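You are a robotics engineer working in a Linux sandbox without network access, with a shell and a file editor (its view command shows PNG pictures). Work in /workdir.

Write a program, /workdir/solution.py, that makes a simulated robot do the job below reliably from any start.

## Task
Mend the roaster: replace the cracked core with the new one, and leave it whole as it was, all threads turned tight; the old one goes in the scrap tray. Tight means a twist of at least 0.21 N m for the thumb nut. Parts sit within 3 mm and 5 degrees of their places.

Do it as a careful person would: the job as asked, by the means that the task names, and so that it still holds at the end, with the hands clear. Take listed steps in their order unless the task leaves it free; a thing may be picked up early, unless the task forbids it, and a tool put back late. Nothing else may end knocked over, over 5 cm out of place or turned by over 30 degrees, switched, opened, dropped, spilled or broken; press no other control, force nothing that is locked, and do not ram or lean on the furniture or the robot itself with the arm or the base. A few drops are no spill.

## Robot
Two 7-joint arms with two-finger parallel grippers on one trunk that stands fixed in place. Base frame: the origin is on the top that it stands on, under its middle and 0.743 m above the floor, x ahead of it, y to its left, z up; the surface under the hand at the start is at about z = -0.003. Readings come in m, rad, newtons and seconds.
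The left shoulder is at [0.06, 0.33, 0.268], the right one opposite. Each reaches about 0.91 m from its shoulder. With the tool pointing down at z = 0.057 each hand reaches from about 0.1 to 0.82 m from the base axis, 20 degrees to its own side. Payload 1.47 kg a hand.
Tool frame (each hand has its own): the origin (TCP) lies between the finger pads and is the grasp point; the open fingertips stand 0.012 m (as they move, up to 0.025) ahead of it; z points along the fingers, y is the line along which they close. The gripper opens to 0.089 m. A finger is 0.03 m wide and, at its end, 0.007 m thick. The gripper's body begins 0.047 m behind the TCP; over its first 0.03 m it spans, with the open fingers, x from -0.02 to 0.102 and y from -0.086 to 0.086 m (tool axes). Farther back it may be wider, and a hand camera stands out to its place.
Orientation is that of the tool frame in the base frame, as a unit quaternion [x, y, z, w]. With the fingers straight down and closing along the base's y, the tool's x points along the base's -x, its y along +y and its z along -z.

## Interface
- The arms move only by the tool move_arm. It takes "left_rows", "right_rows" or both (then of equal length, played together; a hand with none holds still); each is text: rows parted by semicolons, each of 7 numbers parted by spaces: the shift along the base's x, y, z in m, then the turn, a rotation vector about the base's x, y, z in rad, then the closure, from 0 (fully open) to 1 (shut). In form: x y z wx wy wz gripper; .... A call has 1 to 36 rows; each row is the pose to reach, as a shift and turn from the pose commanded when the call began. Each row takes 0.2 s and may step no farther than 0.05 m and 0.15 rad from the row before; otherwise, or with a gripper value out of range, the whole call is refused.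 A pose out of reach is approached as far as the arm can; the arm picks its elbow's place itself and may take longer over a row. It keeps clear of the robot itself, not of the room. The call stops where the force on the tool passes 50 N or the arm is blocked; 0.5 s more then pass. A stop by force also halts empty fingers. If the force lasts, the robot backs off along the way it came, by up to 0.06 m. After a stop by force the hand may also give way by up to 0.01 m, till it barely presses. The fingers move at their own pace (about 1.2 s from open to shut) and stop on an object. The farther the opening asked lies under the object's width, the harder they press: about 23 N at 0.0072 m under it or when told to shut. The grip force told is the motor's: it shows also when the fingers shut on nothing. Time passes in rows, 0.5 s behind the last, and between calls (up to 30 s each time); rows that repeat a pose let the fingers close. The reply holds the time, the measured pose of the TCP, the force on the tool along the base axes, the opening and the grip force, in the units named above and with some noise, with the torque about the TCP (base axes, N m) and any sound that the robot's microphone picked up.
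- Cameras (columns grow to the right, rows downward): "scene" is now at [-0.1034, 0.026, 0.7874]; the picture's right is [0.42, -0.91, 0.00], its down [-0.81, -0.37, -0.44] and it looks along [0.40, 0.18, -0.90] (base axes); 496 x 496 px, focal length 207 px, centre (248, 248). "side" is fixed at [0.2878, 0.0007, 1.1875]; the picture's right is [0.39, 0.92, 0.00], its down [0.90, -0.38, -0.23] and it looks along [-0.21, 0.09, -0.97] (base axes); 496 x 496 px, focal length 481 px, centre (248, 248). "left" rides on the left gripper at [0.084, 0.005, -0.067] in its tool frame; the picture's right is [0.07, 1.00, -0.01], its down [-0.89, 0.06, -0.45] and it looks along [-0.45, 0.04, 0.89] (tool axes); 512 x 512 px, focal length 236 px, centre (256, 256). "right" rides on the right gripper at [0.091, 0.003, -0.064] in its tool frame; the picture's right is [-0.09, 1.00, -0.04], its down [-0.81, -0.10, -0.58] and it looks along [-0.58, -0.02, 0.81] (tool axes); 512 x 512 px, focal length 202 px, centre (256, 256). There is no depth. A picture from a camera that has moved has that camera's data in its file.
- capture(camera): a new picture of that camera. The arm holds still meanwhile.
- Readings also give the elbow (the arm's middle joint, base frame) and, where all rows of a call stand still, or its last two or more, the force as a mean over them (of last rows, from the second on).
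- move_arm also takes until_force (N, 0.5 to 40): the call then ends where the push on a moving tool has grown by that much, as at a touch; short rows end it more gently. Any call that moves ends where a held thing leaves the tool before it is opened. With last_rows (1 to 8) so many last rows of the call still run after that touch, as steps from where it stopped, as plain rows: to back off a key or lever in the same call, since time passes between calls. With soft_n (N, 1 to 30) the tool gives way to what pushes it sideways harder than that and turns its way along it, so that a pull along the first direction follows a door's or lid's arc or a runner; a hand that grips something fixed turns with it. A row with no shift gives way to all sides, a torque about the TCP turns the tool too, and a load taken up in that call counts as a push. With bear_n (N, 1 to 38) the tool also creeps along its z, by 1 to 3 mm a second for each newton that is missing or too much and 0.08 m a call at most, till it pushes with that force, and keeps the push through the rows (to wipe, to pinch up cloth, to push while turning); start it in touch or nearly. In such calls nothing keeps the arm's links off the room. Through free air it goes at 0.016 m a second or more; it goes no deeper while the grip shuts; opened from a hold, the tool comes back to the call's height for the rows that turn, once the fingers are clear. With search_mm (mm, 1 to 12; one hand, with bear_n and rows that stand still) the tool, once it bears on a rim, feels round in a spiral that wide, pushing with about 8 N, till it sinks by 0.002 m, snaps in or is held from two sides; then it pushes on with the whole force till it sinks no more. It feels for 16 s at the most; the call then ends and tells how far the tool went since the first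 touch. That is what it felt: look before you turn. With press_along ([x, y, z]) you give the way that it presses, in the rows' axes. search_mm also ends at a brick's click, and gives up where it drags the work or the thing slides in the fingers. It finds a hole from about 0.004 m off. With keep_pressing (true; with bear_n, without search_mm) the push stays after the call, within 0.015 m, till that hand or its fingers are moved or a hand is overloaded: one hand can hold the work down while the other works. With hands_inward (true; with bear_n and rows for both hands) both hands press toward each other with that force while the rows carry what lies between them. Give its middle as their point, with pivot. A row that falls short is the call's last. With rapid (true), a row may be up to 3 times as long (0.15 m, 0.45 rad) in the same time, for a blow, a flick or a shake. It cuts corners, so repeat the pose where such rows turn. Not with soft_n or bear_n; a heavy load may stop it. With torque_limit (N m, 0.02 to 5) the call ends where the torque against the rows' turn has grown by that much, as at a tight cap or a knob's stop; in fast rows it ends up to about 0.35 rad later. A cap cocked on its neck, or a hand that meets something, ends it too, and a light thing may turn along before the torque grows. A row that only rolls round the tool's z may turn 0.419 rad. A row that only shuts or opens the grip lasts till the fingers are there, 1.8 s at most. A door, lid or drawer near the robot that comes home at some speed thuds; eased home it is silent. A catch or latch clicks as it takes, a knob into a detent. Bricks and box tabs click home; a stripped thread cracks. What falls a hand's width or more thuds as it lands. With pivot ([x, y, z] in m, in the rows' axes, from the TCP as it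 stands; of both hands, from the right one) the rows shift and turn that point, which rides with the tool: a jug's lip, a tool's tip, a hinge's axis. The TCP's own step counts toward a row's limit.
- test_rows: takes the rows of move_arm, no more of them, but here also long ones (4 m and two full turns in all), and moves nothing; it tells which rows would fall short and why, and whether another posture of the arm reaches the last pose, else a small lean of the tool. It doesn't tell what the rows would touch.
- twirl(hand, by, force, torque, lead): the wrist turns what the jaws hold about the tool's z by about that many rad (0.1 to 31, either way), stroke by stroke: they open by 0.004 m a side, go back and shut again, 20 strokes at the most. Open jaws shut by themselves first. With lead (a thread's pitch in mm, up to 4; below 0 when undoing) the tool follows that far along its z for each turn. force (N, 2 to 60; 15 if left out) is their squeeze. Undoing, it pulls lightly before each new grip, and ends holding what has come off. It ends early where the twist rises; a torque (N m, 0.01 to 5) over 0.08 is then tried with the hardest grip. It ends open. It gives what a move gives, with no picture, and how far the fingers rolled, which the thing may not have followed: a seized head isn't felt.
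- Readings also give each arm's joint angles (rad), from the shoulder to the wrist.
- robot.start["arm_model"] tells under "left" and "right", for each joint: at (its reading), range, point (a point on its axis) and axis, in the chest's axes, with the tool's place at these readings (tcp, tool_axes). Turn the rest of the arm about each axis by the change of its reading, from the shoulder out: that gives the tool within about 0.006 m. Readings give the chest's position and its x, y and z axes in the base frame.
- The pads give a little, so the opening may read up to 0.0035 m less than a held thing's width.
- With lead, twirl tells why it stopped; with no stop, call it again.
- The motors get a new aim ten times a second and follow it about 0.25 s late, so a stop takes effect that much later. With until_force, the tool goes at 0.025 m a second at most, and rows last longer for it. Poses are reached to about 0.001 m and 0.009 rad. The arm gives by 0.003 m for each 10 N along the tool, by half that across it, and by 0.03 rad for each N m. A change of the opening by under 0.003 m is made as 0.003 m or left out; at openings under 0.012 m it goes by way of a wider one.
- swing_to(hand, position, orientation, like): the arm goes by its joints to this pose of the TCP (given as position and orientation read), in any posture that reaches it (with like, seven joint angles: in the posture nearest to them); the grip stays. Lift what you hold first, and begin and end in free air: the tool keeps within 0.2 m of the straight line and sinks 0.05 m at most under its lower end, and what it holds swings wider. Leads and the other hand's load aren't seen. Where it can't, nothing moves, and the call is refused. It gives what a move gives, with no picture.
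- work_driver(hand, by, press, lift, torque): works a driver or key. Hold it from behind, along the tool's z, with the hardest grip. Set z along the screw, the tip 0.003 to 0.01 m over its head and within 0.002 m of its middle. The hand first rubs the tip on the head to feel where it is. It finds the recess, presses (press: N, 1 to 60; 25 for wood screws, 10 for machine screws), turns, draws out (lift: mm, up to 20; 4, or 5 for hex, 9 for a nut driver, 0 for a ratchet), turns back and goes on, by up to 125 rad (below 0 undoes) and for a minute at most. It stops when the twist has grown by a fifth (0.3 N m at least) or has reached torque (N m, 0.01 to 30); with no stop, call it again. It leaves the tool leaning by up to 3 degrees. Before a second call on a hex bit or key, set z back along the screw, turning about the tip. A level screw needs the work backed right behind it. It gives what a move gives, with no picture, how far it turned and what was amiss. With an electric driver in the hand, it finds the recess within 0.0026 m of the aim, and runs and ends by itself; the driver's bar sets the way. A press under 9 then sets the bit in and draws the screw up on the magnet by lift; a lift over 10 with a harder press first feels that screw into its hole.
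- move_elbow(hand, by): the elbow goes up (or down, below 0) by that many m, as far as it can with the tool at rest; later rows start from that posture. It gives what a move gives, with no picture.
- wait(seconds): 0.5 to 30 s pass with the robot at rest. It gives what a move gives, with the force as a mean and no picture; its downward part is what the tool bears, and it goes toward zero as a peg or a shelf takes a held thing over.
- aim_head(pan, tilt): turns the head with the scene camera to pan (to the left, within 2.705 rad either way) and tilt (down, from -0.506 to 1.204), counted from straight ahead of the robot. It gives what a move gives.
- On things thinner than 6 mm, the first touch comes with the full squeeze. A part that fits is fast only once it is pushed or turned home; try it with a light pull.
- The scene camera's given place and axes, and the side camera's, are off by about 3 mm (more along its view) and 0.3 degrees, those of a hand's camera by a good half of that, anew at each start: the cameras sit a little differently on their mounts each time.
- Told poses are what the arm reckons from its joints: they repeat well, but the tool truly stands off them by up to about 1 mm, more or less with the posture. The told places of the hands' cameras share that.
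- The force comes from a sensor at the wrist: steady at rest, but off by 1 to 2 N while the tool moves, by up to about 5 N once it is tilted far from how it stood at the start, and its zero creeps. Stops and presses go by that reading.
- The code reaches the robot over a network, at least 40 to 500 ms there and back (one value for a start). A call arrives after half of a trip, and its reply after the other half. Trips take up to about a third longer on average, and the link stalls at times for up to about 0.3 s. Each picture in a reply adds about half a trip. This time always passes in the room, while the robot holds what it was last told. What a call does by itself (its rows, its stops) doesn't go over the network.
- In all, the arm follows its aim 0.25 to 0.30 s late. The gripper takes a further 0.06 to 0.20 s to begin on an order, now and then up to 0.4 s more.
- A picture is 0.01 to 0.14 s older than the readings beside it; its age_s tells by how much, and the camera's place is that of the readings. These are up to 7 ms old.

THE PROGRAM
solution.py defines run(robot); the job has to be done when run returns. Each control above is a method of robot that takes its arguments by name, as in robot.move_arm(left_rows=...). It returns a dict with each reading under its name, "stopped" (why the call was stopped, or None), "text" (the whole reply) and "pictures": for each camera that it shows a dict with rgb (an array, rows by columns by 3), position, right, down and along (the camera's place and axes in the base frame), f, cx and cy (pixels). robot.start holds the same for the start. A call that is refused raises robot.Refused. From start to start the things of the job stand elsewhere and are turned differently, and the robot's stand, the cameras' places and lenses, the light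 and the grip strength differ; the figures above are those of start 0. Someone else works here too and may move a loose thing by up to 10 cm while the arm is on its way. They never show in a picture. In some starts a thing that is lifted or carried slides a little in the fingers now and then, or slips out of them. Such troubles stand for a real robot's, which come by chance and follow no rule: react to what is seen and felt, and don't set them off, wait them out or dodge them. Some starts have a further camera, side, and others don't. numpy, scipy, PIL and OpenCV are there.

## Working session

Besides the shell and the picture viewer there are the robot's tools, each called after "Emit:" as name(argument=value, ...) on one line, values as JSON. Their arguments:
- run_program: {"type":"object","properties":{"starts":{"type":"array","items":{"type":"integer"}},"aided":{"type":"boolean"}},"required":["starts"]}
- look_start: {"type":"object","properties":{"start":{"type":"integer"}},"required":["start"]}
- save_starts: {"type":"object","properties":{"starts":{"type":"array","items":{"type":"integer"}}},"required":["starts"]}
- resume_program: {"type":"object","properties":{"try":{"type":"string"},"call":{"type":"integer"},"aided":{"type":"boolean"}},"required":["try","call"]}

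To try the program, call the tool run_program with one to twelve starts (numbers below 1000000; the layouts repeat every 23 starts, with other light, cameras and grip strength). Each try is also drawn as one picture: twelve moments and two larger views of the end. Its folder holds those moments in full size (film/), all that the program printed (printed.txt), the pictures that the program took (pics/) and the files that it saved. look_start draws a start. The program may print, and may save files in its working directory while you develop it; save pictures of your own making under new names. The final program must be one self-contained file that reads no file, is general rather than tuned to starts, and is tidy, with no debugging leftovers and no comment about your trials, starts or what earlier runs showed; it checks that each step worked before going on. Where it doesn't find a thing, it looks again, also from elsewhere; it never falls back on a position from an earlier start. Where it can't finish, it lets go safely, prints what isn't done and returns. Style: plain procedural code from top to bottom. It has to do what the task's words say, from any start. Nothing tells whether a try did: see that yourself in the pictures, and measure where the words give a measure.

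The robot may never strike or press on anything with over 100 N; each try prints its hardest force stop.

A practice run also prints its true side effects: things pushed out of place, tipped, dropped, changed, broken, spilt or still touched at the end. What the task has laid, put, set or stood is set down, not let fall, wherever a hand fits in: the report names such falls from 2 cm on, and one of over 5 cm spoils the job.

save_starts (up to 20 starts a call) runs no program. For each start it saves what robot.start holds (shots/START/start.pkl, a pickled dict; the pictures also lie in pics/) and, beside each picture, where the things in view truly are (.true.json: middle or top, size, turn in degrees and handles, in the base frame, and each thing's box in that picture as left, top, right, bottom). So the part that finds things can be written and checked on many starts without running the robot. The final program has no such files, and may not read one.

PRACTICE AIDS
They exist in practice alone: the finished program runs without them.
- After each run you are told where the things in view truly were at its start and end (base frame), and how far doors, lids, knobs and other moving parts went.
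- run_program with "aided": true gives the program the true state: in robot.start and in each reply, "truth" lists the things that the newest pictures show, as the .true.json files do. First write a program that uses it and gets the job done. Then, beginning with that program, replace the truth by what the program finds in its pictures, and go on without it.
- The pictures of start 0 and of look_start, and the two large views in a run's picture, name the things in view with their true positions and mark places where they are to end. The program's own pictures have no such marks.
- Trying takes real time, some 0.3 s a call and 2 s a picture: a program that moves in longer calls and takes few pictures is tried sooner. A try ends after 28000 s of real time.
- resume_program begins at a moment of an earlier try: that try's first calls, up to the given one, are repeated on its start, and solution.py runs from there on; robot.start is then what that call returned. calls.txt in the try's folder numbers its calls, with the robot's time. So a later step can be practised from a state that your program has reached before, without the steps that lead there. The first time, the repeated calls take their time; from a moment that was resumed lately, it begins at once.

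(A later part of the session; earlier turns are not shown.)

```bash
cd /workdir && cat src/70_nuts.py src/80_job.py
```

```text
# -------------------------------------------------------------- thumb nuts

LEAD = 0.001 / (2 * np.pi)  # m for each rad
THREAD_START = 0.0065       # how far above its seat a nut takes to the thread
FREE_RUN = 32.0             # rad that it runs from there without reaching the yoke
TIGHT, FIRM = 0.25, 0.33    # N m: the least twist that counts, and the one aimed at


def turn_rows(name, plan, angle, shift):
    """Rows that carry the hand round a nut's axis."""
    arm, upright = ARMS[plan["hand"]], plan["hold"][1][2, 2] < -0.999
    count = int(abs(angle) / (0.41 if upright else 0.14)) + 1
    spoke = (arm["position"] - pose_of(name)[0]) * (not upright)
    return [[*(about(UP * angle * share) @ spoke - spoke + shift * share),
             0.0, 0.0, angle * share, arm["closure"]] for share in np.arange(1, count + 1) / count]


def turn_nut(name, plan, angle, press=0.0, **options):
    """Turn a gripped nut along its thread; gives how far the hand went, and whether it was stopped."""
    hand = plan["hand"]
    before, rolled = bearing(ARMS[hand]["tool"][:, 0]), ARMS[hand]["joints"][6]
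    reply = play(hand, turn_rows(name, plan, angle, UP * (LEAD * angle - press)), **options)
    rolled = SIDE[hand] * (ARMS[hand]["joints"][6] - rolled)
    turned = rolled + wrapped(bearing(ARMS[hand]["tool"][:, 0]) - before - rolled)
    place, axes = pose_of(name)
    set_pose(name, place + UP * LEAD * turned, about(UP * turned) @ axes)
    return turned, bool(reply["stopped"])


def keep_posture(plan):
    """Bring the elbow back where it has wandered from its planned place, with the tool at rest."""
    hand = plan["hand"]
    arm = ARMS[hand]
    planned = solve_joints(hand, plan["sweep"][0], arm["aim"], arm["aimed tool"], 8)[0][0]
    elbows = chain(hand, [planned, arm["joints"]])[1][:, 4]
    if np.linalg.norm(elbows[0] - elbows[1]) > 0.025:
        change = planned - arm["joints"]
        nearer = arm["joints"] + change * min(1.0, 0.15 / np.abs(change).max())
        swing_along(hand, solve_joints(hand, nearer, arm["aim"], arm["aimed tool"], 4)[0])


def grip_anew(name, plan, turned):
    """Open, go back by what has been turned since the stroke's beginning, and shut again."""
    hand = plan["hand"]

    def miss():
        return hand_pose(plan["hold"], pose_of(name)[0], plan["axes"])[0] - ARMS[hand]["aim"]

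    move(hand, gap=ARMS[hand]["gap"] + 0.009)
    play(hand, turn_rows(name, plan, -turned, miss() - turn_rows(name, plan, -turned, 0.0)[-1][:3]))
    keep_posture(plan)
    set_pose(name, pose_of(name)[0], plan["axes"])
    fit([name], [look(hand)], level_spread([name], 0.0004, rise=0.001), least=0.7)
    if np.linalg.norm(miss()) > 0.0006:
        move(hand, ARMS[hand]["aim"] + miss())
    close_on(name, hand)


def comes_away(hand):
    """Whether a gripped nut follows a light pull."""
    height = ARMS[hand]["position"][2]
    pull = height + 0.0025 - ARMS[hand]["aim"][2]
    rise(hand, pull, rest=2)
    if ARMS[hand]["force"][2] > -2.0 and ARMS[hand]["position"][2] > height + 0.0012:
        return True
    rise(hand, -0.0025)
    return False


def unscrew(name, plan):
    """Turn a gripped nut until it is off its thread."""
    hand = plan["hand"]
    for _ in range(int(90 / plan["stroke"])):
        turned, _ = turn_nut(name, plan, plan["stroke"])
        place, axes = pose_of(name)
        start = ARMS[hand]["position"]
        if height_of(name) > THREAD_START - 0.001 and comes_away(hand):
            set_pose(name, place + ARMS[hand]["position"] - start, axes)
            return
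        grip_anew(name, plan, turned)
    raise Setback(f"the {name} does not come off")


def run_down(name, plan):
    """Run a nut from the start of its thread to just above the yoke, which one nut alone would tip."""
    set_pose(name, *pose_of(name), "seated")
    total = 0.0
    for _ in range(int(-70 / plan["stroke"])):
        angle = max(plan["stroke"], min(total - FREE_RUN, -2 * FACET))
        turned, _ = turn_nut(name, plan, angle, 0.0007 * (total < 7), torque_limit=0.2)
        total -= turned
        if total > FREE_RUN - 1.0 and height_of(name) < 0.0035:
            return
        grip_anew(name, plan, turned)
    raise Setback(f"the {name} does not run down its thread")


def twist_on(name, hand):
    """The twist with which the fingers tighten a nut, about its own axis."""
    arm = ARMS[hand]
    lever = arm["position"] - pose_of(name)[0]
    return (arm["moment"] - arm["idle moment"] + np.cross(lever, arm["force"] - arm["idle force"]))[2]


def nip_up(name, plan):
    """Turn a nut on in small steps, feeling the twist; gives the turn and whether it is tight."""
    turned, twists = 0.0, np.zeros(0)
    while turned > max(plan["stroke"], -1.1):
        turned += turn_nut(name, plan, -0.05)[0]
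        twists = np.r_[twists, twist_on(name, plan["hand"])]
        if np.sum(twists >= FIRM) > 1 or len(twists) > 5 and twists.max() < 0.12:
            break
    return turned, np.sum(twists >= TIGHT) > 1


def tighten(name):
    """Turn a nut that is on its thread tight, if it is still where it was seen."""
    plan = plans_at(name, "seated", -1)[0]
    hand, tight = plan["hand"], False
    if not reach_for(name, plan):
        return False
    close_on(name, hand)
    stiff = name in STATE["tight"]
    for _ in range(6 + int(-40 / plan["stroke"])):
        if stiff:
            (turned, tight), stiff = nip_up(name, plan), False
        else:
            turned, stiff = turn_nut(name, plan, plan["stroke"], torque_limit=0.16)
            stiff = stiff or height_of(name) < -0.0005
        if tight:
            break
        grip_anew(name, plan, turned)
    set_pose(name, *pose_of(name), hand)
    let_go(name, "seated")
    if not (sits_right(name, [look(hand)]) and tight):
        raise Setback(f"the {name} does not come tight on the yoke")
    STATE["tight"].add(name)
    return True


# ----------------------------------------------------------------- the job

# Each nut holds the yoke down against the other, so the first one tightened is gone over again.
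STEPS = [("first nut", "aside"), ("second nut", "aside"), ("lid", "aside"), ("yoke", "aside"),
         ("jacket", "aside"), ("cracked core", "tray"), ("new core", "seated"), ("jacket", "seated"),
         ("yoke", "seated"), ("lid", "seated"), ("first nut", "seated"), ("second nut", "seated"),
         ("second nut", "tight"), ("first nut", "tight"), ("second nut", "tight")]
WORDS = {"aside": "take the {} off", "tray": "put the {} in the scrap tray",
         "seated": "fit the {}", "tight": "tighten the {}"}


def begin(robot):
    """Take in what the robot tells about itself."""
    for store in (STATE, ARMS, THINGS, SHAPES):
        store.clear()
    STATE.update({"robot": robot, "table": -0.005, "scale": 1.02, "dice": np.random.default_rng(0),
                  "clutter": np.ones(GRID.shape[:2], np.float32), "last seen": {}, "tight": set()})
    for hand in SIDE:
        model = robot.start["arm_model"][hand]
        ARMS[hand] = {"shoulder": np.add(robot.start["chest position"], model["point"][0]),
                      "range": np.transpose(model["range"]), "closure": 0.0, "errand": None,
                      "mount": np.zeros(3), "mounts": [], "dead ends": []}
    take_in(robot.start)
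    for hand, arm in ARMS.items():
        note_aim(hand, arm["position"], arm["tool"])
        arm["eye"] = (robot.start["pictures"][hand]["position"] - arm["position"]) @ arm["tool"]


def advance(name, goal):
    """Do the next thing that a part needs on the way to its goal; True once it is there."""
    if name not in THINGS:
        seek(name, lambda views: spot_part(name, views), nearness(STATE["last seen"][name]))
        return False
    where, place = THINGS[name]["where"], "seated" if goal == "tight" else goal
    if where in ARMS:
        return deliver(name, place) and place == goal
    if where == "seated" and goal == "tight":
        return tighten(name)
    pick(name, place)
    return False


def persist(attempt, *arguments):
    """Repeat an attempt until it tells of success, drawing back after each setback."""
    setbacks = 0
    for arm in ARMS.values():
        arm["dead ends"].clear()
    for _ in range(30):
        try:
            if attempt(*arguments):
                return True
        except Setback as setback:
            print(f"Setback: {setback}.")
            setbacks += 4 if "nowhere" in str(setback) else 1
            for hand, arm in ARMS.items():
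                withdraw(hand)
                if arm["errand"] == "seated" and "route" not in str(setback):
                    arm["errand"] = "midway"
            if setbacks >= 8:
                break
    return False


def do_step(number):
    name, goal = STEPS[number]
    if name == "cracked core":
        set_pose(name, seat_of(name), np.eye(3), "seated")
    return persist(advance, name, goal)


def inspect(faults):
    """Look the finished work over, and note the parts that are not in their places."""
    faults.clear()
    views = look_over(on_part("base", UP * 0.17), 0.28)
    if not views:
        raise Setback("no hand gets over the roaster")
    if not recheck_roaster(views):
        return False
    faults += [name for name in ("jacket", "yoke", "lid", "first nut", "second nut")
               if name not in THINGS or not sits_right(name, views)]
    views = look_over(STATE["tray"], 0.28)
    if not any(map(spot_tray, views)):
        raise Setback("the scrap tray cannot be made out")
    if not find(["cracked core"], views, places_round(STATE["tray"], 0.06, 0.003)):
        faults.append("cracked core")
    return True


def stand_back(hand):
    """Set down what a hand still holds, and lift it well clear of the work."""
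    for name in parts_that_are(hand):
        ARMS[hand]["errand"] = "aside"
        persist(advance, name, "aside")
    arm = ARMS[hand]
    way = [(arm["position"] + UP * height, arm["tool"]) for height in (0.0, 0.07)]
    if still_clear({"hand": hand, "way": way, "outfit": outfit_of(hand), "skip": (), "room": 0.01}):
        move(hand, *way[1])
    return True


def work(first_step=0):
    """Go through the steps; gives what is left undone."""
    for number in range(first_step, len(STEPS)):
        if not do_step(number):
            return [WORDS[goal].format(name) for name, goal in STEPS[number:]]
    faults = []
    if not persist(inspect, faults):
        return ["look the work over"]
    return [f"put the {name} in its place" for name in faults
            if not (name == "lid" and persist(advance, name, "seated"))]


def run(robot):
    begin(robot)
    undone = work() if persist(survey, robot) else ["all of it, since its things were not found"]
    for hand in ARMS:
        persist(stand_back, hand)
    print("Not done: " + "; ".join(undone) + "." if undone else "Done: the roaster is mended.")
```

Emit:
resume_program(try="019_start3", call=367, aided=true)

```text
start 3: the program ran to its end; ended at 1218 s after 491 calls; force stops 0; side effects: none; picture: runs/024_start3/film.png
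truly, at the start (base frame, m): roaster base middle [0.187, -0.129, 0.091], turned -65.0 degrees; new core middle [0.052, 0.123, 0.061], turned -75.0 degrees; roaster jacket middle [0.193, -0.127, 0.111], turned -65.0 degrees; clamp yoke middle [0.193, -0.127, 0.167], turned -65.0 degrees; roaster lid middle [0.193, -0.127, 0.205], turned -65.0 degrees; thumb nut middle [0.16, -0.059, 0.181], turned -65.0 degrees; thumb nut middle [0.225, -0.194, 0.181], turned -65.0 degrees; scrap tray top [0.157, -0.508, 0.001], turned -80.0 degrees; leaflet middle [0.451, -0.252, 0.122], turned -97.0 degrees; scrap tray middle [0.157, -0.508, 0.011], turned -80.0 degrees
truly, at the end (base frame, m): roaster base middle [0.187, -0.129, 0.091], turned -65.0 degrees; new core middle [0.193, -0.127, 0.091], turned -128.0 degrees; roaster jacket middle [0.194, -0.127, 0.111], turned -64.0 degrees; clamp yoke middle [0.193, -0.127, 0.167], turned -65.0 degrees; roaster lid middle [0.194, -0.127, 0.205], turned -126.0 degrees; thumb nut middle [0.161, -0.059, 0.181], turned 126.0 degrees; thumb nut middle [0.225, -0.195, 0.181], turned -18.0 degrees; cracked core middle [0.175, -0.509, 0.064], turned 174.0 degrees; scrap tray top [0.157, -0.508, 0.001], turned -80.0 degrees; leaflet middle [0.451, -0.252, 0.122], turned -97.0 degrees
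```

```bash
cd /workdir && cat src/35_parts.py src/36_fitting.py src/50_looking.py
```

```text
# ------------------------------------------------------------ part models

# Each kind of part is described at the nominal size, from the middle of its foot:
#   solids  blocks that it fills
#   edges   points, with their directions, on the edges that show in a picture
#   walls   upright round walls (radius, foot, top), whose outline shows as well
#   cues    pairs of points, with the way in which the first one's tone differs
#   balls   balls round it, for when it is carried
#   grip    how far from its axis and above its foot the fingertips go
#   width, opening   how wide it is there, and how wide the fingers come
#   entry, play      how far above its seat it begins to fit closely, and how closely
#   berth   the room that it wants round its axis on the table
#   bore    the radius of the hole that one can see through
BRIGHTER, REDDER, YELLOWER = (2.0, 0.0, 0.0), (0.0, 3.0, 0.0), (0.0, 0.0, -2.5)
ROD_X = 0.0728


def ring(radius, z, x=0.0, count=None):
    angles = np.linspace(0, 2 * np.pi, count or int(np.clip(radius * 2200, 14, 56)), endpoint=False)
    cos, sin, zero = np.cos(angles), np.sin(angles), np.zeros_like(angles)
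    return np.c_[x + radius * cos, radius * sin, zero + z, -sin, cos, zero]


def line(first, second, count):
    return np.c_[np.linspace(first, second, count), np.tile(np.subtract(second, first), (count, 1))]


def cue(first, second, tone):
    return np.c_[ring(*first, count=10)[:, :3], ring(*second, count=10)[:, :3], np.tile(tone, (10, 1))]


FINGER_EDGES = np.vstack([line([-0.011, 0.04435, 0.01036], [0.011, 0.04435, 0.01036], 10),
                          line([-0.01437, 0.04435, -0.018], [-0.01437, 0.04435, 0.006], 10),
                          line([0.016, 0.0468, 0.0092], [0.016, 0.0499, 0.0092], 8),
                          line([0.016, 0.05113, -0.005], [0.016, 0.05113, 0.006], 8)])
KINDS = {
    "base": dict(
        solids=[block([0, 0], 0.03, 0.0815, foot=0)],
        edges=[ring(0.0816, 0.03), ring(0.0515, 0.033), ring(0.021, 0.04)], walls=[],
        cues=[cue((0.098, 0.0), (0.072, 0.03), YELLOWER)]),
    "rod": dict(
        solids=[block([0, 0], 0.18, 0.003, foot=0)],
        edges=[ring(0.00205, 0.181, count=24)], walls=[(0.0027, 0.05, 0.175)], cues=[]),
    "core": dict(
        solids=[block([0, 0], 0.123, 0.029, foot=0)],
        edges=[ring(0.0291, 0.123), ring(0.0228, 0.1226), ring(0.0292, 0.001)],
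        walls=[(0.0294, 0.005, 0.118)],
        cues=[cue((0.026, 0.123), (0.016, 0.123), BRIGHTER)],
        balls=[[0, 0, z, 0.035] for z in (0.02, 0.06, 0.1)],
        grip=(0.0, 0.094), width=0.058, opening=FULL_GAP, entry=0.01, play=0.0014, berth=0.1),
    "jacket": dict(
        solids=[block([0, 0], 0.129, 0.0578, foot=0), block([0, 0], 0.161, 0.0283, foot=0)],
        edges=[ring(0.0284, 0.161), ring(0.0238, 0.1605), ring(0.058, 0.1285), ring(0.0594, 0.001)],
        walls=[(0.059, 0.005, 0.122)],
        cues=[cue((0.051, 0.13), (0.026, 0.161), REDDER)],
        balls=[[*point[:3], 0.028] for point in ring(0.04, 0.02, count=6)] + [[0, 0, 0.09, 0.068]],
        grip=(0.0, 0.135), width=0.0566, opening=FULL_GAP, entry=0.012, play=0.002, berth=0.13),
    "yoke": dict(
        solids=[block([0, 0], 0.0108, 0, 0.175, 0.0254, foot=0), block([0, 0], 0.0108, 0.0432, foot=0)],
        edges=[ring(0.0432, 0.0108)[np.r_[4:25, 32:53]], ring(0.032, 0.0108, count=24)]
        + [line([way * 0.046, y, 0.0108], [way * 0.084, y, 0.0108], 10)
           for way in (1, -1) for y in (0.0127, -0.0127)]
        + [line([x, -0.01, 0.0108], [x, 0.01, 0.0108], 8) for x in (0.0875, -0.0875)],
        walls=[],
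        cues=[cue((0.053, 0.0108), (0.0375, 0.0108), BRIGHTER)],
        balls=[[0, 0, 0.005, 0.044], [0.07, 0, 0.005, 0.022], [-0.07, 0, 0.005, 0.022]],
        grip=(0.061, 0.0015), width=0.0254, opening=0.044, entry=0.0212, play=0.0016, berth=0.11,
        bore=0.032),
    "nut": dict(
        solids=[block([0, 0], 0.0158, 0.0125, foot=0)],
        edges=[ring(0.0125, 0.0158, count=36), ring(0.003, 0.0158, count=20)], walls=[],
        cues=[cue((0.008, 0.0158), (0.0, 0.0158), BRIGHTER), cue((0.008, 0.0158), (0.022, 0.0158), YELLOWER)],
        balls=[[0, 0, 0.008, 0.015]],
        grip=(0.0, 0.003), width=0.026, opening=0.038, entry=0.0104, play=0.001, berth=0.05),
    "lid": dict(
        solids=[block([0, 0], 0.01, 0.0309, foot=0), block([0, 0], 0.0325, 0.011, foot=0)],
        edges=[ring(0.0309, 0.01), ring(0.0109, 0.0325), ring(0.008, 0.036)], walls=[],
        cues=[cue((0.023, 0.012), (0.004, 0.036), BRIGHTER)],
        balls=[[0, 0, 0.015, 0.032]],
        grip=(0.0, 0.0222), width=0.022, opening=0.044, entry=0.0073, play=0.0012, berth=0.06),
}
# A round part that has fallen over shows other edges and walls, and it has:
#   rest    its tilt, and the height of the middle of its foot
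#   rescue  where it is taken: how far from its foot, how wide it is there, and how deep
FALLEN = {
    "core": dict(
        edges=[ring(radius, z) for radius in (0.0291, 0.0228) for z in (0.0, 0.123)],
        walls=[(0.0294, 0.003, 0.058), (0.0294, 0.065, 0.12)],
        rest=(np.pi / 2, 0.0294), rescue=(0.098, 0.058, 0.012)),
    "jacket": dict(
        edges=KINDS["jacket"]["edges"],
        walls=[(0.059, 0.005, 0.06), (0.059, 0.067, 0.122), (0.0284, 0.135, 0.158)],
        rest=(np.pi / 2, 0.059), rescue=(0.149, 0.0566, 0.008)),
    "nut": dict(
        edges=[ring(radius, z) for radius in (0.0125, 0.003) for z in (0.0, 0.0158)],
        walls=[(0.0129, 0.002, 0.014)],
        rest=(np.pi / 2, 0.0128), rescue=(0.008, 0.026, 0.002)),
    "lid": dict(
        edges=[ring(0.0309, 0.0), ring(0.0309, 0.01)], walls=[],
        rest=(2.27, 0.03), rescue=(0.005, 0.0618, 0.01)),
}
# The parts from the bottom up, each with its kind, its seat on the base and the part that locates it.
PARTS = {"base": ("base", [0, 0, 0], "base"),
         "first rod": ("rod", [ROD_X, 0, 0], "base"),
         "second rod": ("rod", [-ROD_X, 0, 0], "base"),
         "cracked core": ("core", [0, 0, 0.03], "base"),
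         "new core": ("core", [0, 0, 0.03], "base"),
         "jacket": ("jacket", [0, 0, 0.03], "base"),
         "yoke": ("yoke", [0, 0, 0.1598], "base"),
         "first nut": ("nut", [ROD_X, 0, 0.1706], "first rod"),
         "second nut": ("nut", [-ROD_X, 0, 0.1706], "second rod"),
         "lid": ("lid", [0, 0, 0.1837], "jacket")}


def kind_of(name):
    return KINDS[PARTS[name][0]]


def fallen_kind_of(name):
    return {"rest": (0.0, 0.005), **kind_of(name), **FALLEN.get(PARTS[name][0], {})}


def parts_that_are(where):
    return [name for name in PARTS if name in THINGS and THINGS[name]["where"] == where]


def pose_of(name, view=None):
    """Where a part's foot is, and its axes: now, or when a picture was taken."""
    thing = THINGS[name]
    if thing["where"] not in ARMS:
        return thing["place"], thing["axes"]
    arm = (ARMS if view is None else view["arms"])[thing["where"]]
    return arm["position"] + arm["tool"] @ thing["place"], arm["tool"] @ thing["axes"]


def on_part(name, points):
    """Points of a part's model in the base frame."""
    place, axes = pose_of(name)
    return place + STATE["scale"] * np.asarray(points) @ axes.T


def middle_of(name):
    return on_part(name, UP * kind_of(name)["solids"][0][-1] / 2)


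def tilt_of(name):
    return np.arccos(np.clip(pose_of(name)[1][2, 2], -1, 1))


def hull_of(name, margin=0.0):
    """Points all round a part's model."""
    return np.vstack([ring(half_width + radius + margin, height, end, 12)[:, :3]
                      for *_, half_length, half_width, radius, foot, top in kind_of(name)["solids"]
                      for height in (foot, top) for end in (half_length, -half_length)])


def seat_of(name):
    support = PARTS[name][2]
    return on_part(support, np.subtract(PARTS[name][1], PARTS[support][1]))


def height_of(name):
    """How far a part is above its seat."""
    return pose_of(name)[0][2] - seat_of(name)[2]


def set_pose(name, place, axes, where=None):
    """Note a part's pose, and where it is: seated, loose, or in one of the hands."""
    where, scale = where or THINGS[name]["where"], STATE["scale"]
    if axes[2, 2] > 0.995:
        yaw = bearing(axes[:, 0])
        blocks = [block(place, place[2] + top, radius, 2 * half_length, 2 * half_width, yaw)
                  for *_, half_length, half_width, radius, _, top
                  in scale * np.array(kind_of(name)["solids"])]
    else:
        hull = place + scale * hull_of(name) @ axes.T
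        middle, size, turn = cv2.minAreaRect(hull[:, :2].astype(np.float32))
        blocks = [block(middle, hull[:, 2].max(), 0.0, *size, np.radians(turn))]
    if where in ARMS:
        tool = ARMS[where]["tool"]
        place, axes = (place - ARMS[where]["position"]) @ tool, tool.T @ axes
    THINGS[name] = {"where": where, "place": place, "axes": axes, "blocks": blocks}


def lose(name):
    """Note that a part is no longer where it was."""
    STATE["last seen"][name] = pose_of(name)[0]
    del THINGS[name]


# ----------------------------------------------------------- finding parts

def hidden(view, points):
    """Which points lie behind a part, behind the robot or outside the picture."""
    toward = view["position"] - points
    length = np.linalg.norm(toward, axis=1, keepdims=True)
    toward /= length
    steps = np.cumsum(np.geomspace(0.002, 0.012, 45))[:, None, None]
    trail = points + steps * toward
    ahead = (trail - view["position"]) @ view["axes"][:, 2] > 0.02
    blocked = np.zeros(ahead.shape, bool)
    for name in THINGS:
        place, axes = pose_of(name, view)
        local = (trail - place) @ axes / STATE["scale"]
        solid = block_distances(local, kind_of(name)["solids"]).min(2) < -0.0007
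        blocked |= solid & (apart(local.T, UP).T > kind_of(name).get("bore", -1) + 0.0007)
    if view["camera"] in ARMS:
        local = (trail - view["tcp"]) @ view["tool"]
        blocked |= block_distances(local, view["fingers"]).min(2) < 0.0005
    outside = (np.abs(project(view, points) - view["centre"]) > view["centre"] - 3).any(1)
    return (blocked & ahead).any(0) | outside | meets_balls(view["position"], -toward, view["balls"], length)


def outline(name, view):
    """The points, with directions, where a part should show an edge in a picture."""
    place, axes = pose_of(name)
    eye = (view["position"] - place) @ axes / STATE["scale"]
    kind = fallen_kind_of(name) if tilt_of(name) > 0.8 else kind_of(name)
    rows = list(kind["edges"])
    for radius, foot, top in kind["walls"]:
        if apart(eye, UP) > 1.15 * radius:
            for way in (1, -1):
                limb = radius * heading(bearing(eye) + way * np.arccos(radius / apart(eye, UP)))
                rows.append(line(limb + UP * foot, limb + UP * top, 10))
    rows = np.vstack(rows)
    rows = np.c_[on_part(name, rows[:, :3]), rows[:, 3:] @ axes.T]
    return rows[~hidden(view, rows[:, :3])]


def nearest_edges(view, pixels, normals, window):
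    """How far along its normal each pixel has an edge, and whether it has one at all."""
    offsets = np.arange(-window - 0.5, window + 0.6, 0.5)
    across = pixels[:, None] + offsets[:, None] * normals[:, None]
    strength, crosswise = (
        np.linalg.norm(sample(view["smooth"], across + step) - sample(view["smooth"], across - step), axis=2)
        for step in (0.6 * normals[:, None], 0.6 * normals[:, None, ::-1] * [1, -1]))
    before, here, after = strength[:, :-2], strength[:, 1:-1], strength[:, 2:]
    peaks = (here >= before) & (here > after) & (here > 2 * crosswise[:, 1:-1]) & (here > view["grain"])
    merit = peaks * np.sqrt(here) / (1 + (offsets[1:-1] / window) ** 2)
    best = np.arange(len(pixels)), merit.argmax(1)
    bend = np.minimum(before - 2 * here + after, -1e-6)
    return (offsets[1:-1] + np.clip(0.25 * (before - after) / bend, -0.25, 0.25))[best], peaks[best]


def edge_support(view, points, further):
    """For each set of points, how much edge runs from them toward their further points."""
    pixels = project(view, points)
    x, y = np.moveaxis(project(view, further) - pixels, -1, 0)
    field = sample(view["field"], pixels)
    return ((field[..., 0] * (y * y - x * x) - field[..., 1] * 2 * x * y) / (x * x + y * y + 1e-12)).sum(-1)


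def settle(outlines, spread, frame, pivot):
    """The motion that lays outlines on the edges in their pictures.

    The spread tells how far they may be off: three shifts and three turns in
    the frame's axes, and their growth. Gives the share of the outlines that
    has an edge, the seven changes, and a function that moves points by them.
    """
    normals = [project(view, rows[:, :3] + 1e-3 * rows[:, 3:]) - project(view, rows[:, :3])
               for view, rows in outlines]
    normals = [n[:, ::-1] * [1, -1] / np.linalg.norm(n, axis=1, keepdims=True) for n in normals]
    units = np.diag(spread)[np.flatnonzero(spread)]

    def carried(guess, points):
        change = guess @ units
        turn = np.swapaxes(about(change[..., 3:6] @ frame.T), -1, -2)
        growth = 1 + change[..., None, 6:]
        return pivot + change[..., None, :3] @ frame.T + (points - pivot) @ turn * growth

    def pixels(guess):
        return [project(view, carried(guess, rows[:, :3])) for view, rows in outlines]

    def edges(guess, window):
        found = [nearest_edges(view, spots, normal, window)
                 for (view, _), spots, normal in zip(outlines, pixels(guess), normals)]
        return map(np.concatenate, zip(*found))

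    def refined(guess):
        here = np.vstack(pixels(guess))
        slopes = np.stack([((np.vstack(pixels(guess + step)) - here) * np.vstack(normals)).sum(1) / 0.01
                           for step in 0.01 * np.eye(len(units))], 1)
        for window in (5, 5, 4, 3, 3, 2, 2, 2):
            offsets, found = edges(guess, window)
            weighed = slopes.T * (0.4 * found / (1 + (3 * offsets / window) ** 2))
            guess = guess + np.linalg.solve(weighed @ slopes + np.eye(len(units)), weighed @ offsets - guess)
        offsets, found = edges(guess, 2)
        return np.mean(found * np.exp(-(offsets / 1.2) ** 2)), guess

    guesses, support = STATE["dice"].normal(size=(3000, len(units))), 0.0
    for view, rows in outlines:
        some = rows[::len(rows) // 80 + 1]
        support = support + edge_support(view, carried(guesses, some[:, :3]),
                                         carried(guesses, some[:, :3] + 1e-3 * some[:, 3:]))
    starts = [np.zeros(len(units)), *guesses[np.argsort(-support)[:5]]]
    share, best = max(map(refined, starts), key=lambda result: result[0] - 0.003 * result[1] @ result[1])
    return share, best @ units, lambda point: carried(best, point[None])[0]


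def fit(names, views, spread, frame=np.eye(3), pivot=None, least=0.5):
    """Correct the poses of parts, as one, by pictures.

    Gives the share of their outline that was seen; under the least share they
    are left as they were.
    """
    outlines = [(view, np.vstack([outline(name, view) for name in names])) for view in views]
< truncated lines 309-351 >
...others go with it."""
    old_place, old_axes = pose_of(names[0])
    turn = axes @ old_axes.T
    for name in names:
        own_place, own_axes = pose_of(name)
        set_pose(name, place + turn @ (own_place - old_place), turn @ own_axes)


def likeness(names, views, places):
    """For each place, how much the pictures' tones look like the topmost parts standing there."""
    place, axes = pose_of(names[0])
    scores = []
    central = [name for name in names if apart(pose_of(name)[0], place) < 0.02]
    for name in central[central.index("jacket") if "jacket" in central else -1:]:
        for rows in kind_of(name)["cues"]:
            pairs = (on_part(name, rows[:, :6].reshape(-1, 3)) - place) @ axes
            seen = np.stack([sample(view["tones"], project(view, places[:, None] + pairs), np.nan)
                             for view in views])
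            votes = np.tanh(((seen[:, :, ::2] - seen[:, :, 1::2]) * rows[:, 6:]).sum(3))
            scores.append(np.nansum(votes, (0, 2)) / np.maximum(np.isfinite(votes).sum((0, 2)), len(rows)))
    return (np.mean(scores, 0) + np.min(scores, 0)) / 2


def best_turn(names, views):
    """The turn about their axis at which the parts' edges agree best with the pictures."""
    place, axes = pose_of(names[0])
    turns = about(np.outer(np.radians(np.arange(-90, 90, 1.5)), UP))
    support = 0.0
    for name in names:
        rows = np.vstack(kind_of(name)["edges"])
        ends = [place + (on_part(name, points) - place) @ turns.transpose(0, 2, 1)
                for points in (rows[:, :3], rows[:, :3] + 1e-3 * rows[:, 3:])]
        support = support + sum(edge_support(view, *ends) for view in views)
    return turns[np.argmax(support)] @ axes


def find(names, views, places, growth=0.0, least=0.6):
    """Look for parts that stand upright at any of some places; True where they are seen."""
    before = best = dict(THINGS), STATE["scale"]
    for name in set(names) - set(THINGS):
        set_pose(name, STATE["scale"] * np.array(PARTS[name][1]), np.eye(3), "seated" if names[1:] else "loose")
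    supposed, scores = dict(THINGS), likeness(names, views, places)
    for _ in range(6):
        if scores.max() < 0.15:
            break
        place = places[scores.argmax()]
        scores[apart(places.T, place) < 0.015] = -1
        move_model(names, place, about(UP * bearing(pose_of(names[0])[1][:, 0])))
        fit(names, views, level_spread(names, 0.004, turn=0, growth=growth), least=0.0)
        if not is_round(names):
            move_model(names, pose_of(names[0])[0], best_turn(names, views))
        share = fit(names, views, level_spread(names, 0.002, rise=0.001, growth=growth), least=0.0)
        if (share >= least and max(shown(name, views) for name in names) > 0.35
                and likeness(names, views, pose_of(names[0])[0][None]) > 0.15):
            least, best = share, (dict(THINGS), STATE["scale"])
        THINGS.update(supposed)
        STATE["scale"] = before[1]
    THINGS.clear()
    THINGS.update(best[0])
    STATE["scale"] = best[1]
    return best is not before


def fallen_support(name, views, places, axes):
    """For each place, how much the pictures' edges look like a round part lying there."""
    kind, scale, support = fallen_kind_of(name), STATE["scale"], 0.0
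    rows = np.vstack(kind["edges"])[::5]
    for view in views:
        points = places[:, None] + scale * rows[:, :3] @ axes.T
        support = support + edge_support(view, points, points + 1e-3 * rows[:, 3:] @ axes.T)
        side = np.cross(axes[:, 2], view["position"] - places)[:, None]
        side /= np.linalg.norm(side, axis=2, keepdims=True)
        for radius, foot, top in kind["walls"]:
            for way in (1, -1):
                wall = way * radius * side + np.outer(np.linspace(foot, top, 8), axes[:, 2])
                points = places[:, None] + scale * wall
                support = support + edge_support(view, points, points + 1e-3 * axes[:, 2])
    return support


def find_fallen(name, views, places, least=0.62):
    """Look for a part that lies on its side, or aslant, at any of some places."""
    kind, scale, best = fallen_kind_of(name), STATE["scale"], None
    tilt, height = kind["rest"]
    turns = about(np.outer(np.radians(np.arange(0, 360, 6)), UP)) @ about([0.0, -tilt, 0.0])
    feet = scale * (UP * height - kind["solids"][0][-1] / 2 * turns[:, :, 2] * [1, 1, 0])
    scores = np.array([fallen_support(name, views, places + foot, axes)
                       for foot, axes in zip(feet, turns)])
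    for _ in range(10):
        turn, spot = np.unravel_index(scores.argmax(), scores.shape)
        alike = turns[:, :, 1] @ turns[turn, :, 1] > 0.9
        scores[np.ix_(alike, apart(places.T, places[spot]) < 0.4 * kind["width"])] = -np.inf
        set_pose(name, places[spot] + feet[turn], turns[turn], "loose")
        for shift in (0.003, 0.0015):
            spread = free_spread(name, shift, 30 * shift)
            share = fit([name], views, spread, pose_of(name)[1], middle_of(name), least=0.0)
        if share >= least and shown(name, views) > 0.3:
            least, best = share, THINGS[name]
        del THINGS[name]
    if best:
        THINGS[name] = best
    return best is not None


def places_round(centre, reach, step):
    """A level grid of places within some reach of a centre."""
    ticks = np.arange(-reach, reach + step / 2, step)
    offsets = np.stack(np.meshgrid(ticks, ticks, [0.0]), -1).reshape(-1, 3)
    return centre + offsets[np.linalg.norm(offsets, axis=1) <= reach]


# ----------------------------------------------------------- looking about

YAWS = np.linspace(-np.pi, np.pi, 16, endpoint=False)


def view_plan(target, height):
    """A plan that passes an empty hand's camera over a place."""
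    columns = np.vstack([np.c_[centres[0], radii + 0.03][:UPPER_ARM]
                         for centres, radii in map(arm_balls, ARMS)])
    ways, costs = [], []
    for tool in map(pointing_down, YAWS):
        for back in (-0.05, 0.03):
            middle = at_height(target, height) + back * tool[:, 0]
            ways.append([(middle + way * 0.05 * tool[:, 1], tool) for way in (1, -1)])
            eye = middle + tool @ ARMS["left"]["eye"]
            sight = (target - eye) / np.linalg.norm(target - eye)
            costs.append(0.03 * meets_balls(eye, sight, columns))
    costs = costs + STATE["dice"].uniform(0, 0.004, len(ways))
    plans = [best_plan(hand, ways, outfit_of(hand), costs=costs + len(parts_that_are(hand)), tries=200)
             for hand in ARMS]
    return max(filter(None, plans), key=lambda plan: plan["score"], default=None)


def look_over(target, height):
    """Two pictures side by side from over a place; none where no hand gets there."""
    for extra in (0.0, 0.05, 0.1):
        plan = view_plan(target, height + extra)
        if plan and travel(plan):
            first = look(plan["hand"])
            move(plan["hand"], *plan["way"][1])
            return [first, look(plan["hand"])]
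    return []


def seek(what, spotted, wanted):
    """Look at the most wanted places of the table in turn, until pictures show the thing."""
    wanted = np.float32(wanted * STATE["top"] * np.where(STATE["clutter"] > 0, 1.0, 0.03))
    for _ in range(10):
        cell = cv2.GaussianBlur(wanted, (0, 0), 12).argmax()
        target = grid_at(STATE["table"]).reshape(-1, 3)[cell]
        views = look_over(target, 0.27)
        if views and spotted(views):
            return
        wanted *= 1 - 0.9 * np.exp(-(apart(GRID.T, target).T / 0.2) ** 4)
    raise Setback(f"the {what} is nowhere to be seen")


def nearness(place):
    return np.exp(-apart(GRID.T, place).T / 0.1)


def on_map(cells, places):
    """A map's values at some places."""
    return sample(cells, (places[:, 1::-1] - GRID[0, 0, ::-1]) / CELL)


def vacant(name, places):
    """Those of some places on the table where no other part is known to stand."""
    others = [b for other in set(THINGS) - {name} for b in THINGS[other]["blocks"]]
    return places[(on_map(STATE["top"], places) > 0) & (block_distances(places, others).min(1) > 0.008)]


def take_stock(views):
    """Map what pictures show; True once the tray and the new core are both known."""
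    for view in views:
        if "tray" not in STATE:
            spot_tray(view)
        if "new core" not in THINGS:
            places = vacant("new core", grid_at(STATE["table"])[STATE["top"]][::2])
            find(["new core"], [view], places)
        add_to_map(view)
    return "tray" in STATE and "new core" in THINGS


def measure_roaster():
    """Take the roaster's size and the table's height from two pictures side by side."""
    whole = parts_that_are("seated")
    for height in (0.27, 0.3, 0.33):
        views = look_over(on_part("base", UP * 0.17), height)
        if views and (fit(whole, views, level_spread(whole, 0.004, 0.02, 0.003, 0.01), least=0.6) >= 0.6
                      or find(whole, views[1:], places_round(pose_of("base")[0], 0.13, 0.004))):
            if fit(whole, views, level_spread(whole, 0.001, 0.01, 0.003, 0.015), least=0.65) >= 0.65:
                STATE["table"] = SHAPES["table"][0][-1] = pose_of("base")[0][2]
                return views
    raise Setback("the roaster cannot be made out from near by")


def survey(robot):
    """Find the table, the roaster, the new core and the tray."""
    for hand in ARMS:
        as_view(hand, robot.start["pictures"][hand])
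    views = [as_view("scene", robot.start["pictures"]["scene"])]
    outside = [name for name in PARTS if "core" not in name]
    for pan in (0.0, 0.9, -0.9, 2.2, -2.2):
        call("aim_head", pan=pan, tilt=1.2)
        views.append(look("scene"))
        if find(outside, views[-2:], places_round(UP * STATE["table"], 0.7, 0.008), growth=0.04):
            break
    else:
        raise Setback("the roaster is nowhere to be seen")
    set_out_room(*fit_table(views))
    take_stock(views)
    if not take_stock(measure_roaster() + [look("scene")]):
        near = np.exp(-(apart(GRID.T, 0.1 * STATE["back"]).T / 0.6) ** 2)
        seek("new core" if "tray" in STATE else "scrap tray", take_stock, (1.05 - STATE["seen"]) * near)
    return True


def recheck_roaster(views):
    """Correct the roaster's pose; True where it has stayed put."""
    seated, before = parts_that_are("seated"), pose_of("base")[0]
    if fit(seated, views, level_spread(seated, 0.0015, 0.012, 0.001), least=0.55) >= 0.55:
        return True
    places = places_round(before, 0.13, 0.004)
    if not find(seated, views[-1:], places):
        seek("roaster", lambda others: find(seated, others, places), nearness(before))
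    return False


def recheck_part(name, views):
    """Correct the pose of a part that stands somewhere; True where it has stayed put."""
    if THINGS[name]["where"] == "seated":
        if not recheck_roaster(views):
            return False
        spread = level_spread([name], 0.0007, 0.01)
    else:
        spread = level_spread([name], 0.003, 0.04, 0.001)
    before, axes = pose_of(name)
    if tilt_of(name) > 0.02:
        spread = free_spread(name, 0.002, 0.04)
    if fit([name], views, spread, axes, middle_of(name), least=0.58) < 0.58:
        places = places_round(at_height(before, STATE["table"]), 0.15, 0.003)
        lose(name)
        find([name], views[-1:], vacant(name, places))
        return False
    return apart(before, pose_of(name)[0]) < 0.012


def recheck_neighbours(spot, view):
    """Follow up the loose parts round a spot; True where none is seen to have been moved."""
    for name in parts_that_are("loose"):
        before = pose_of(name)[0]
        if (apart(before, spot) < 0.25 and shown(name, [view]) > 0.5
                and fit([name], [view], level_spread([name], 0.002), least=2.0) < 0.45
                and find([name], [view], vacant(name, places_round(before, 0.12, 0.003)))
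                and apart(before, pose_of(name)[0]) > 0.015):
            return False
    return True


def recheck_hold(name, view):
    """Correct how a part sits in the fingers; False where the picture does not tell."""
    arm, turn = ARMS[view["camera"]], 0.0 if is_round([name]) else 0.008
    tool, pads = arm["tool"], arm["position"] + 0.018 * arm["tool"][:, 2]
    pitch = 0.004 if PARTS[name][0] in ("nut", "lid") else 0.03
    place, axes = pose_of(name)
    best = fit([name], [view], [0.0004, 0.0003, 0.002, 0.004, pitch, turn, 0], tool, pads)
    if best > 0.66:
        return True
    best, kept = best + 0.05, THINGS[name]
    for swing in about(np.outer([0.0, 0.2, -0.2, 0.4, -0.4, 0.6, -0.6], tool[:, 1])):
        set_pose(name, pads + swing @ (place - pads), swing @ axes)
        for reach in (1.0, 0.3):
            spread = reach * np.array([0.003, 0.0005, 0.005, 0.01, 0.09, turn, 0])
            share = fit([name], [view], spread, tool, pads, least=0.0)
        if share > max(best, 0.55):
            best, kept = share, THINGS[name]
    THINGS[name] = kept
    return best > 0.55


def resting_places(name, views):
    """The places under a hand, on the table or on other things, where a part may have landed."""
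    middle = at_height(np.mean([view["tcp"] for view in views], axis=0), STATE["table"])
    places = places_round(middle, 0.25, 0.003)
    places = places[block_distances(places, SHAPES["table"])[:, 0] < 0.001]
    blocks = np.array([b for other in THINGS if "rod" not in other for b in THINGS[other]["blocks"]])
    under = block_distances(places - UP * 0.4, blocks) < 0
    places[:, 2] = np.where(under, blocks[:, -1], STATE["table"]).max(1)
    places[block_distances(places, SHAPES["tray"])[:, 0] < 0, 2] += TRAY_FLOOR
    flats = [flat_tones(view, STATE["table"] + 0.4 * kind_of(name)["width"]) for view in views]
    plain = np.any([np.linalg.norm((flat - table_tone(flat)) * [0.3, 2.0, 1.0], axis=2) < 0.2
                    for flat in flats], axis=0)
    likely = ~plain & (STATE["clutter"] > -0.02) & inside(SHAPES["table"], -0.3)
    return places[on_map(likely, places) > 0]


def spot_part(name, views):
    """Look for a lost part: over its seat, standing elsewhere, or fallen over."""
    seat, entry = seat_of(name), kind_of(name)["entry"] + 0.005
    places = resting_places(name, views)
    over_seat = seat + np.outer(np.linspace(0, entry, 6), UP)
    if not (find([name], views, np.vstack([over_seat, places]), least=0.65)
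            or find_fallen(name, views, np.vstack([over_seat, places]))):
        return False
    fit([name], views, level_spread([name], 0.001, 0.02, 0.003))
    (place, axes), where = pose_of(name), "loose"
    if tilt_of(name) < 0.12:
        axes = about(UP * bearing(axes[:, 0]))
        if apart(place, seat) < 0.006 and place[2] < seat[2] + entry:
            where = "seated"
    elif is_round([name]):
        axes = about(UP * bearing(-axes[:, 2])) @ about([0.0, -tilt_of(name), 0.0])
    set_pose(name, place, axes, where)
    return True
```

```bash
cd /workdir && cat dev/log.sh; dev/log.sh 024 3 10 15 150 | grep -v "^ *fit\|^#.*capture" | head -150
```

```text
#!/bin/bash
# log.sh RUN START [from step] [to step] [width]
awk -v a=${3:--1} -v b=${4:-99} 'BEGIN{k=-1} /^== STEP/{k=$3} k>=a&&k<=b' /workdir/runs/$(printf %03d $1)_start$2/log.txt | grep -v ' captu ' | sed 's/ move_//; s/ *$//; s/hand out of reach, approached as far as the arm can/OOR/' | cut -c1-${5:-170}awk: cmd. line:1: fatal: cannot open file `/workdir/runs/020_start3/log.txt' for reading: No such file or directory
```

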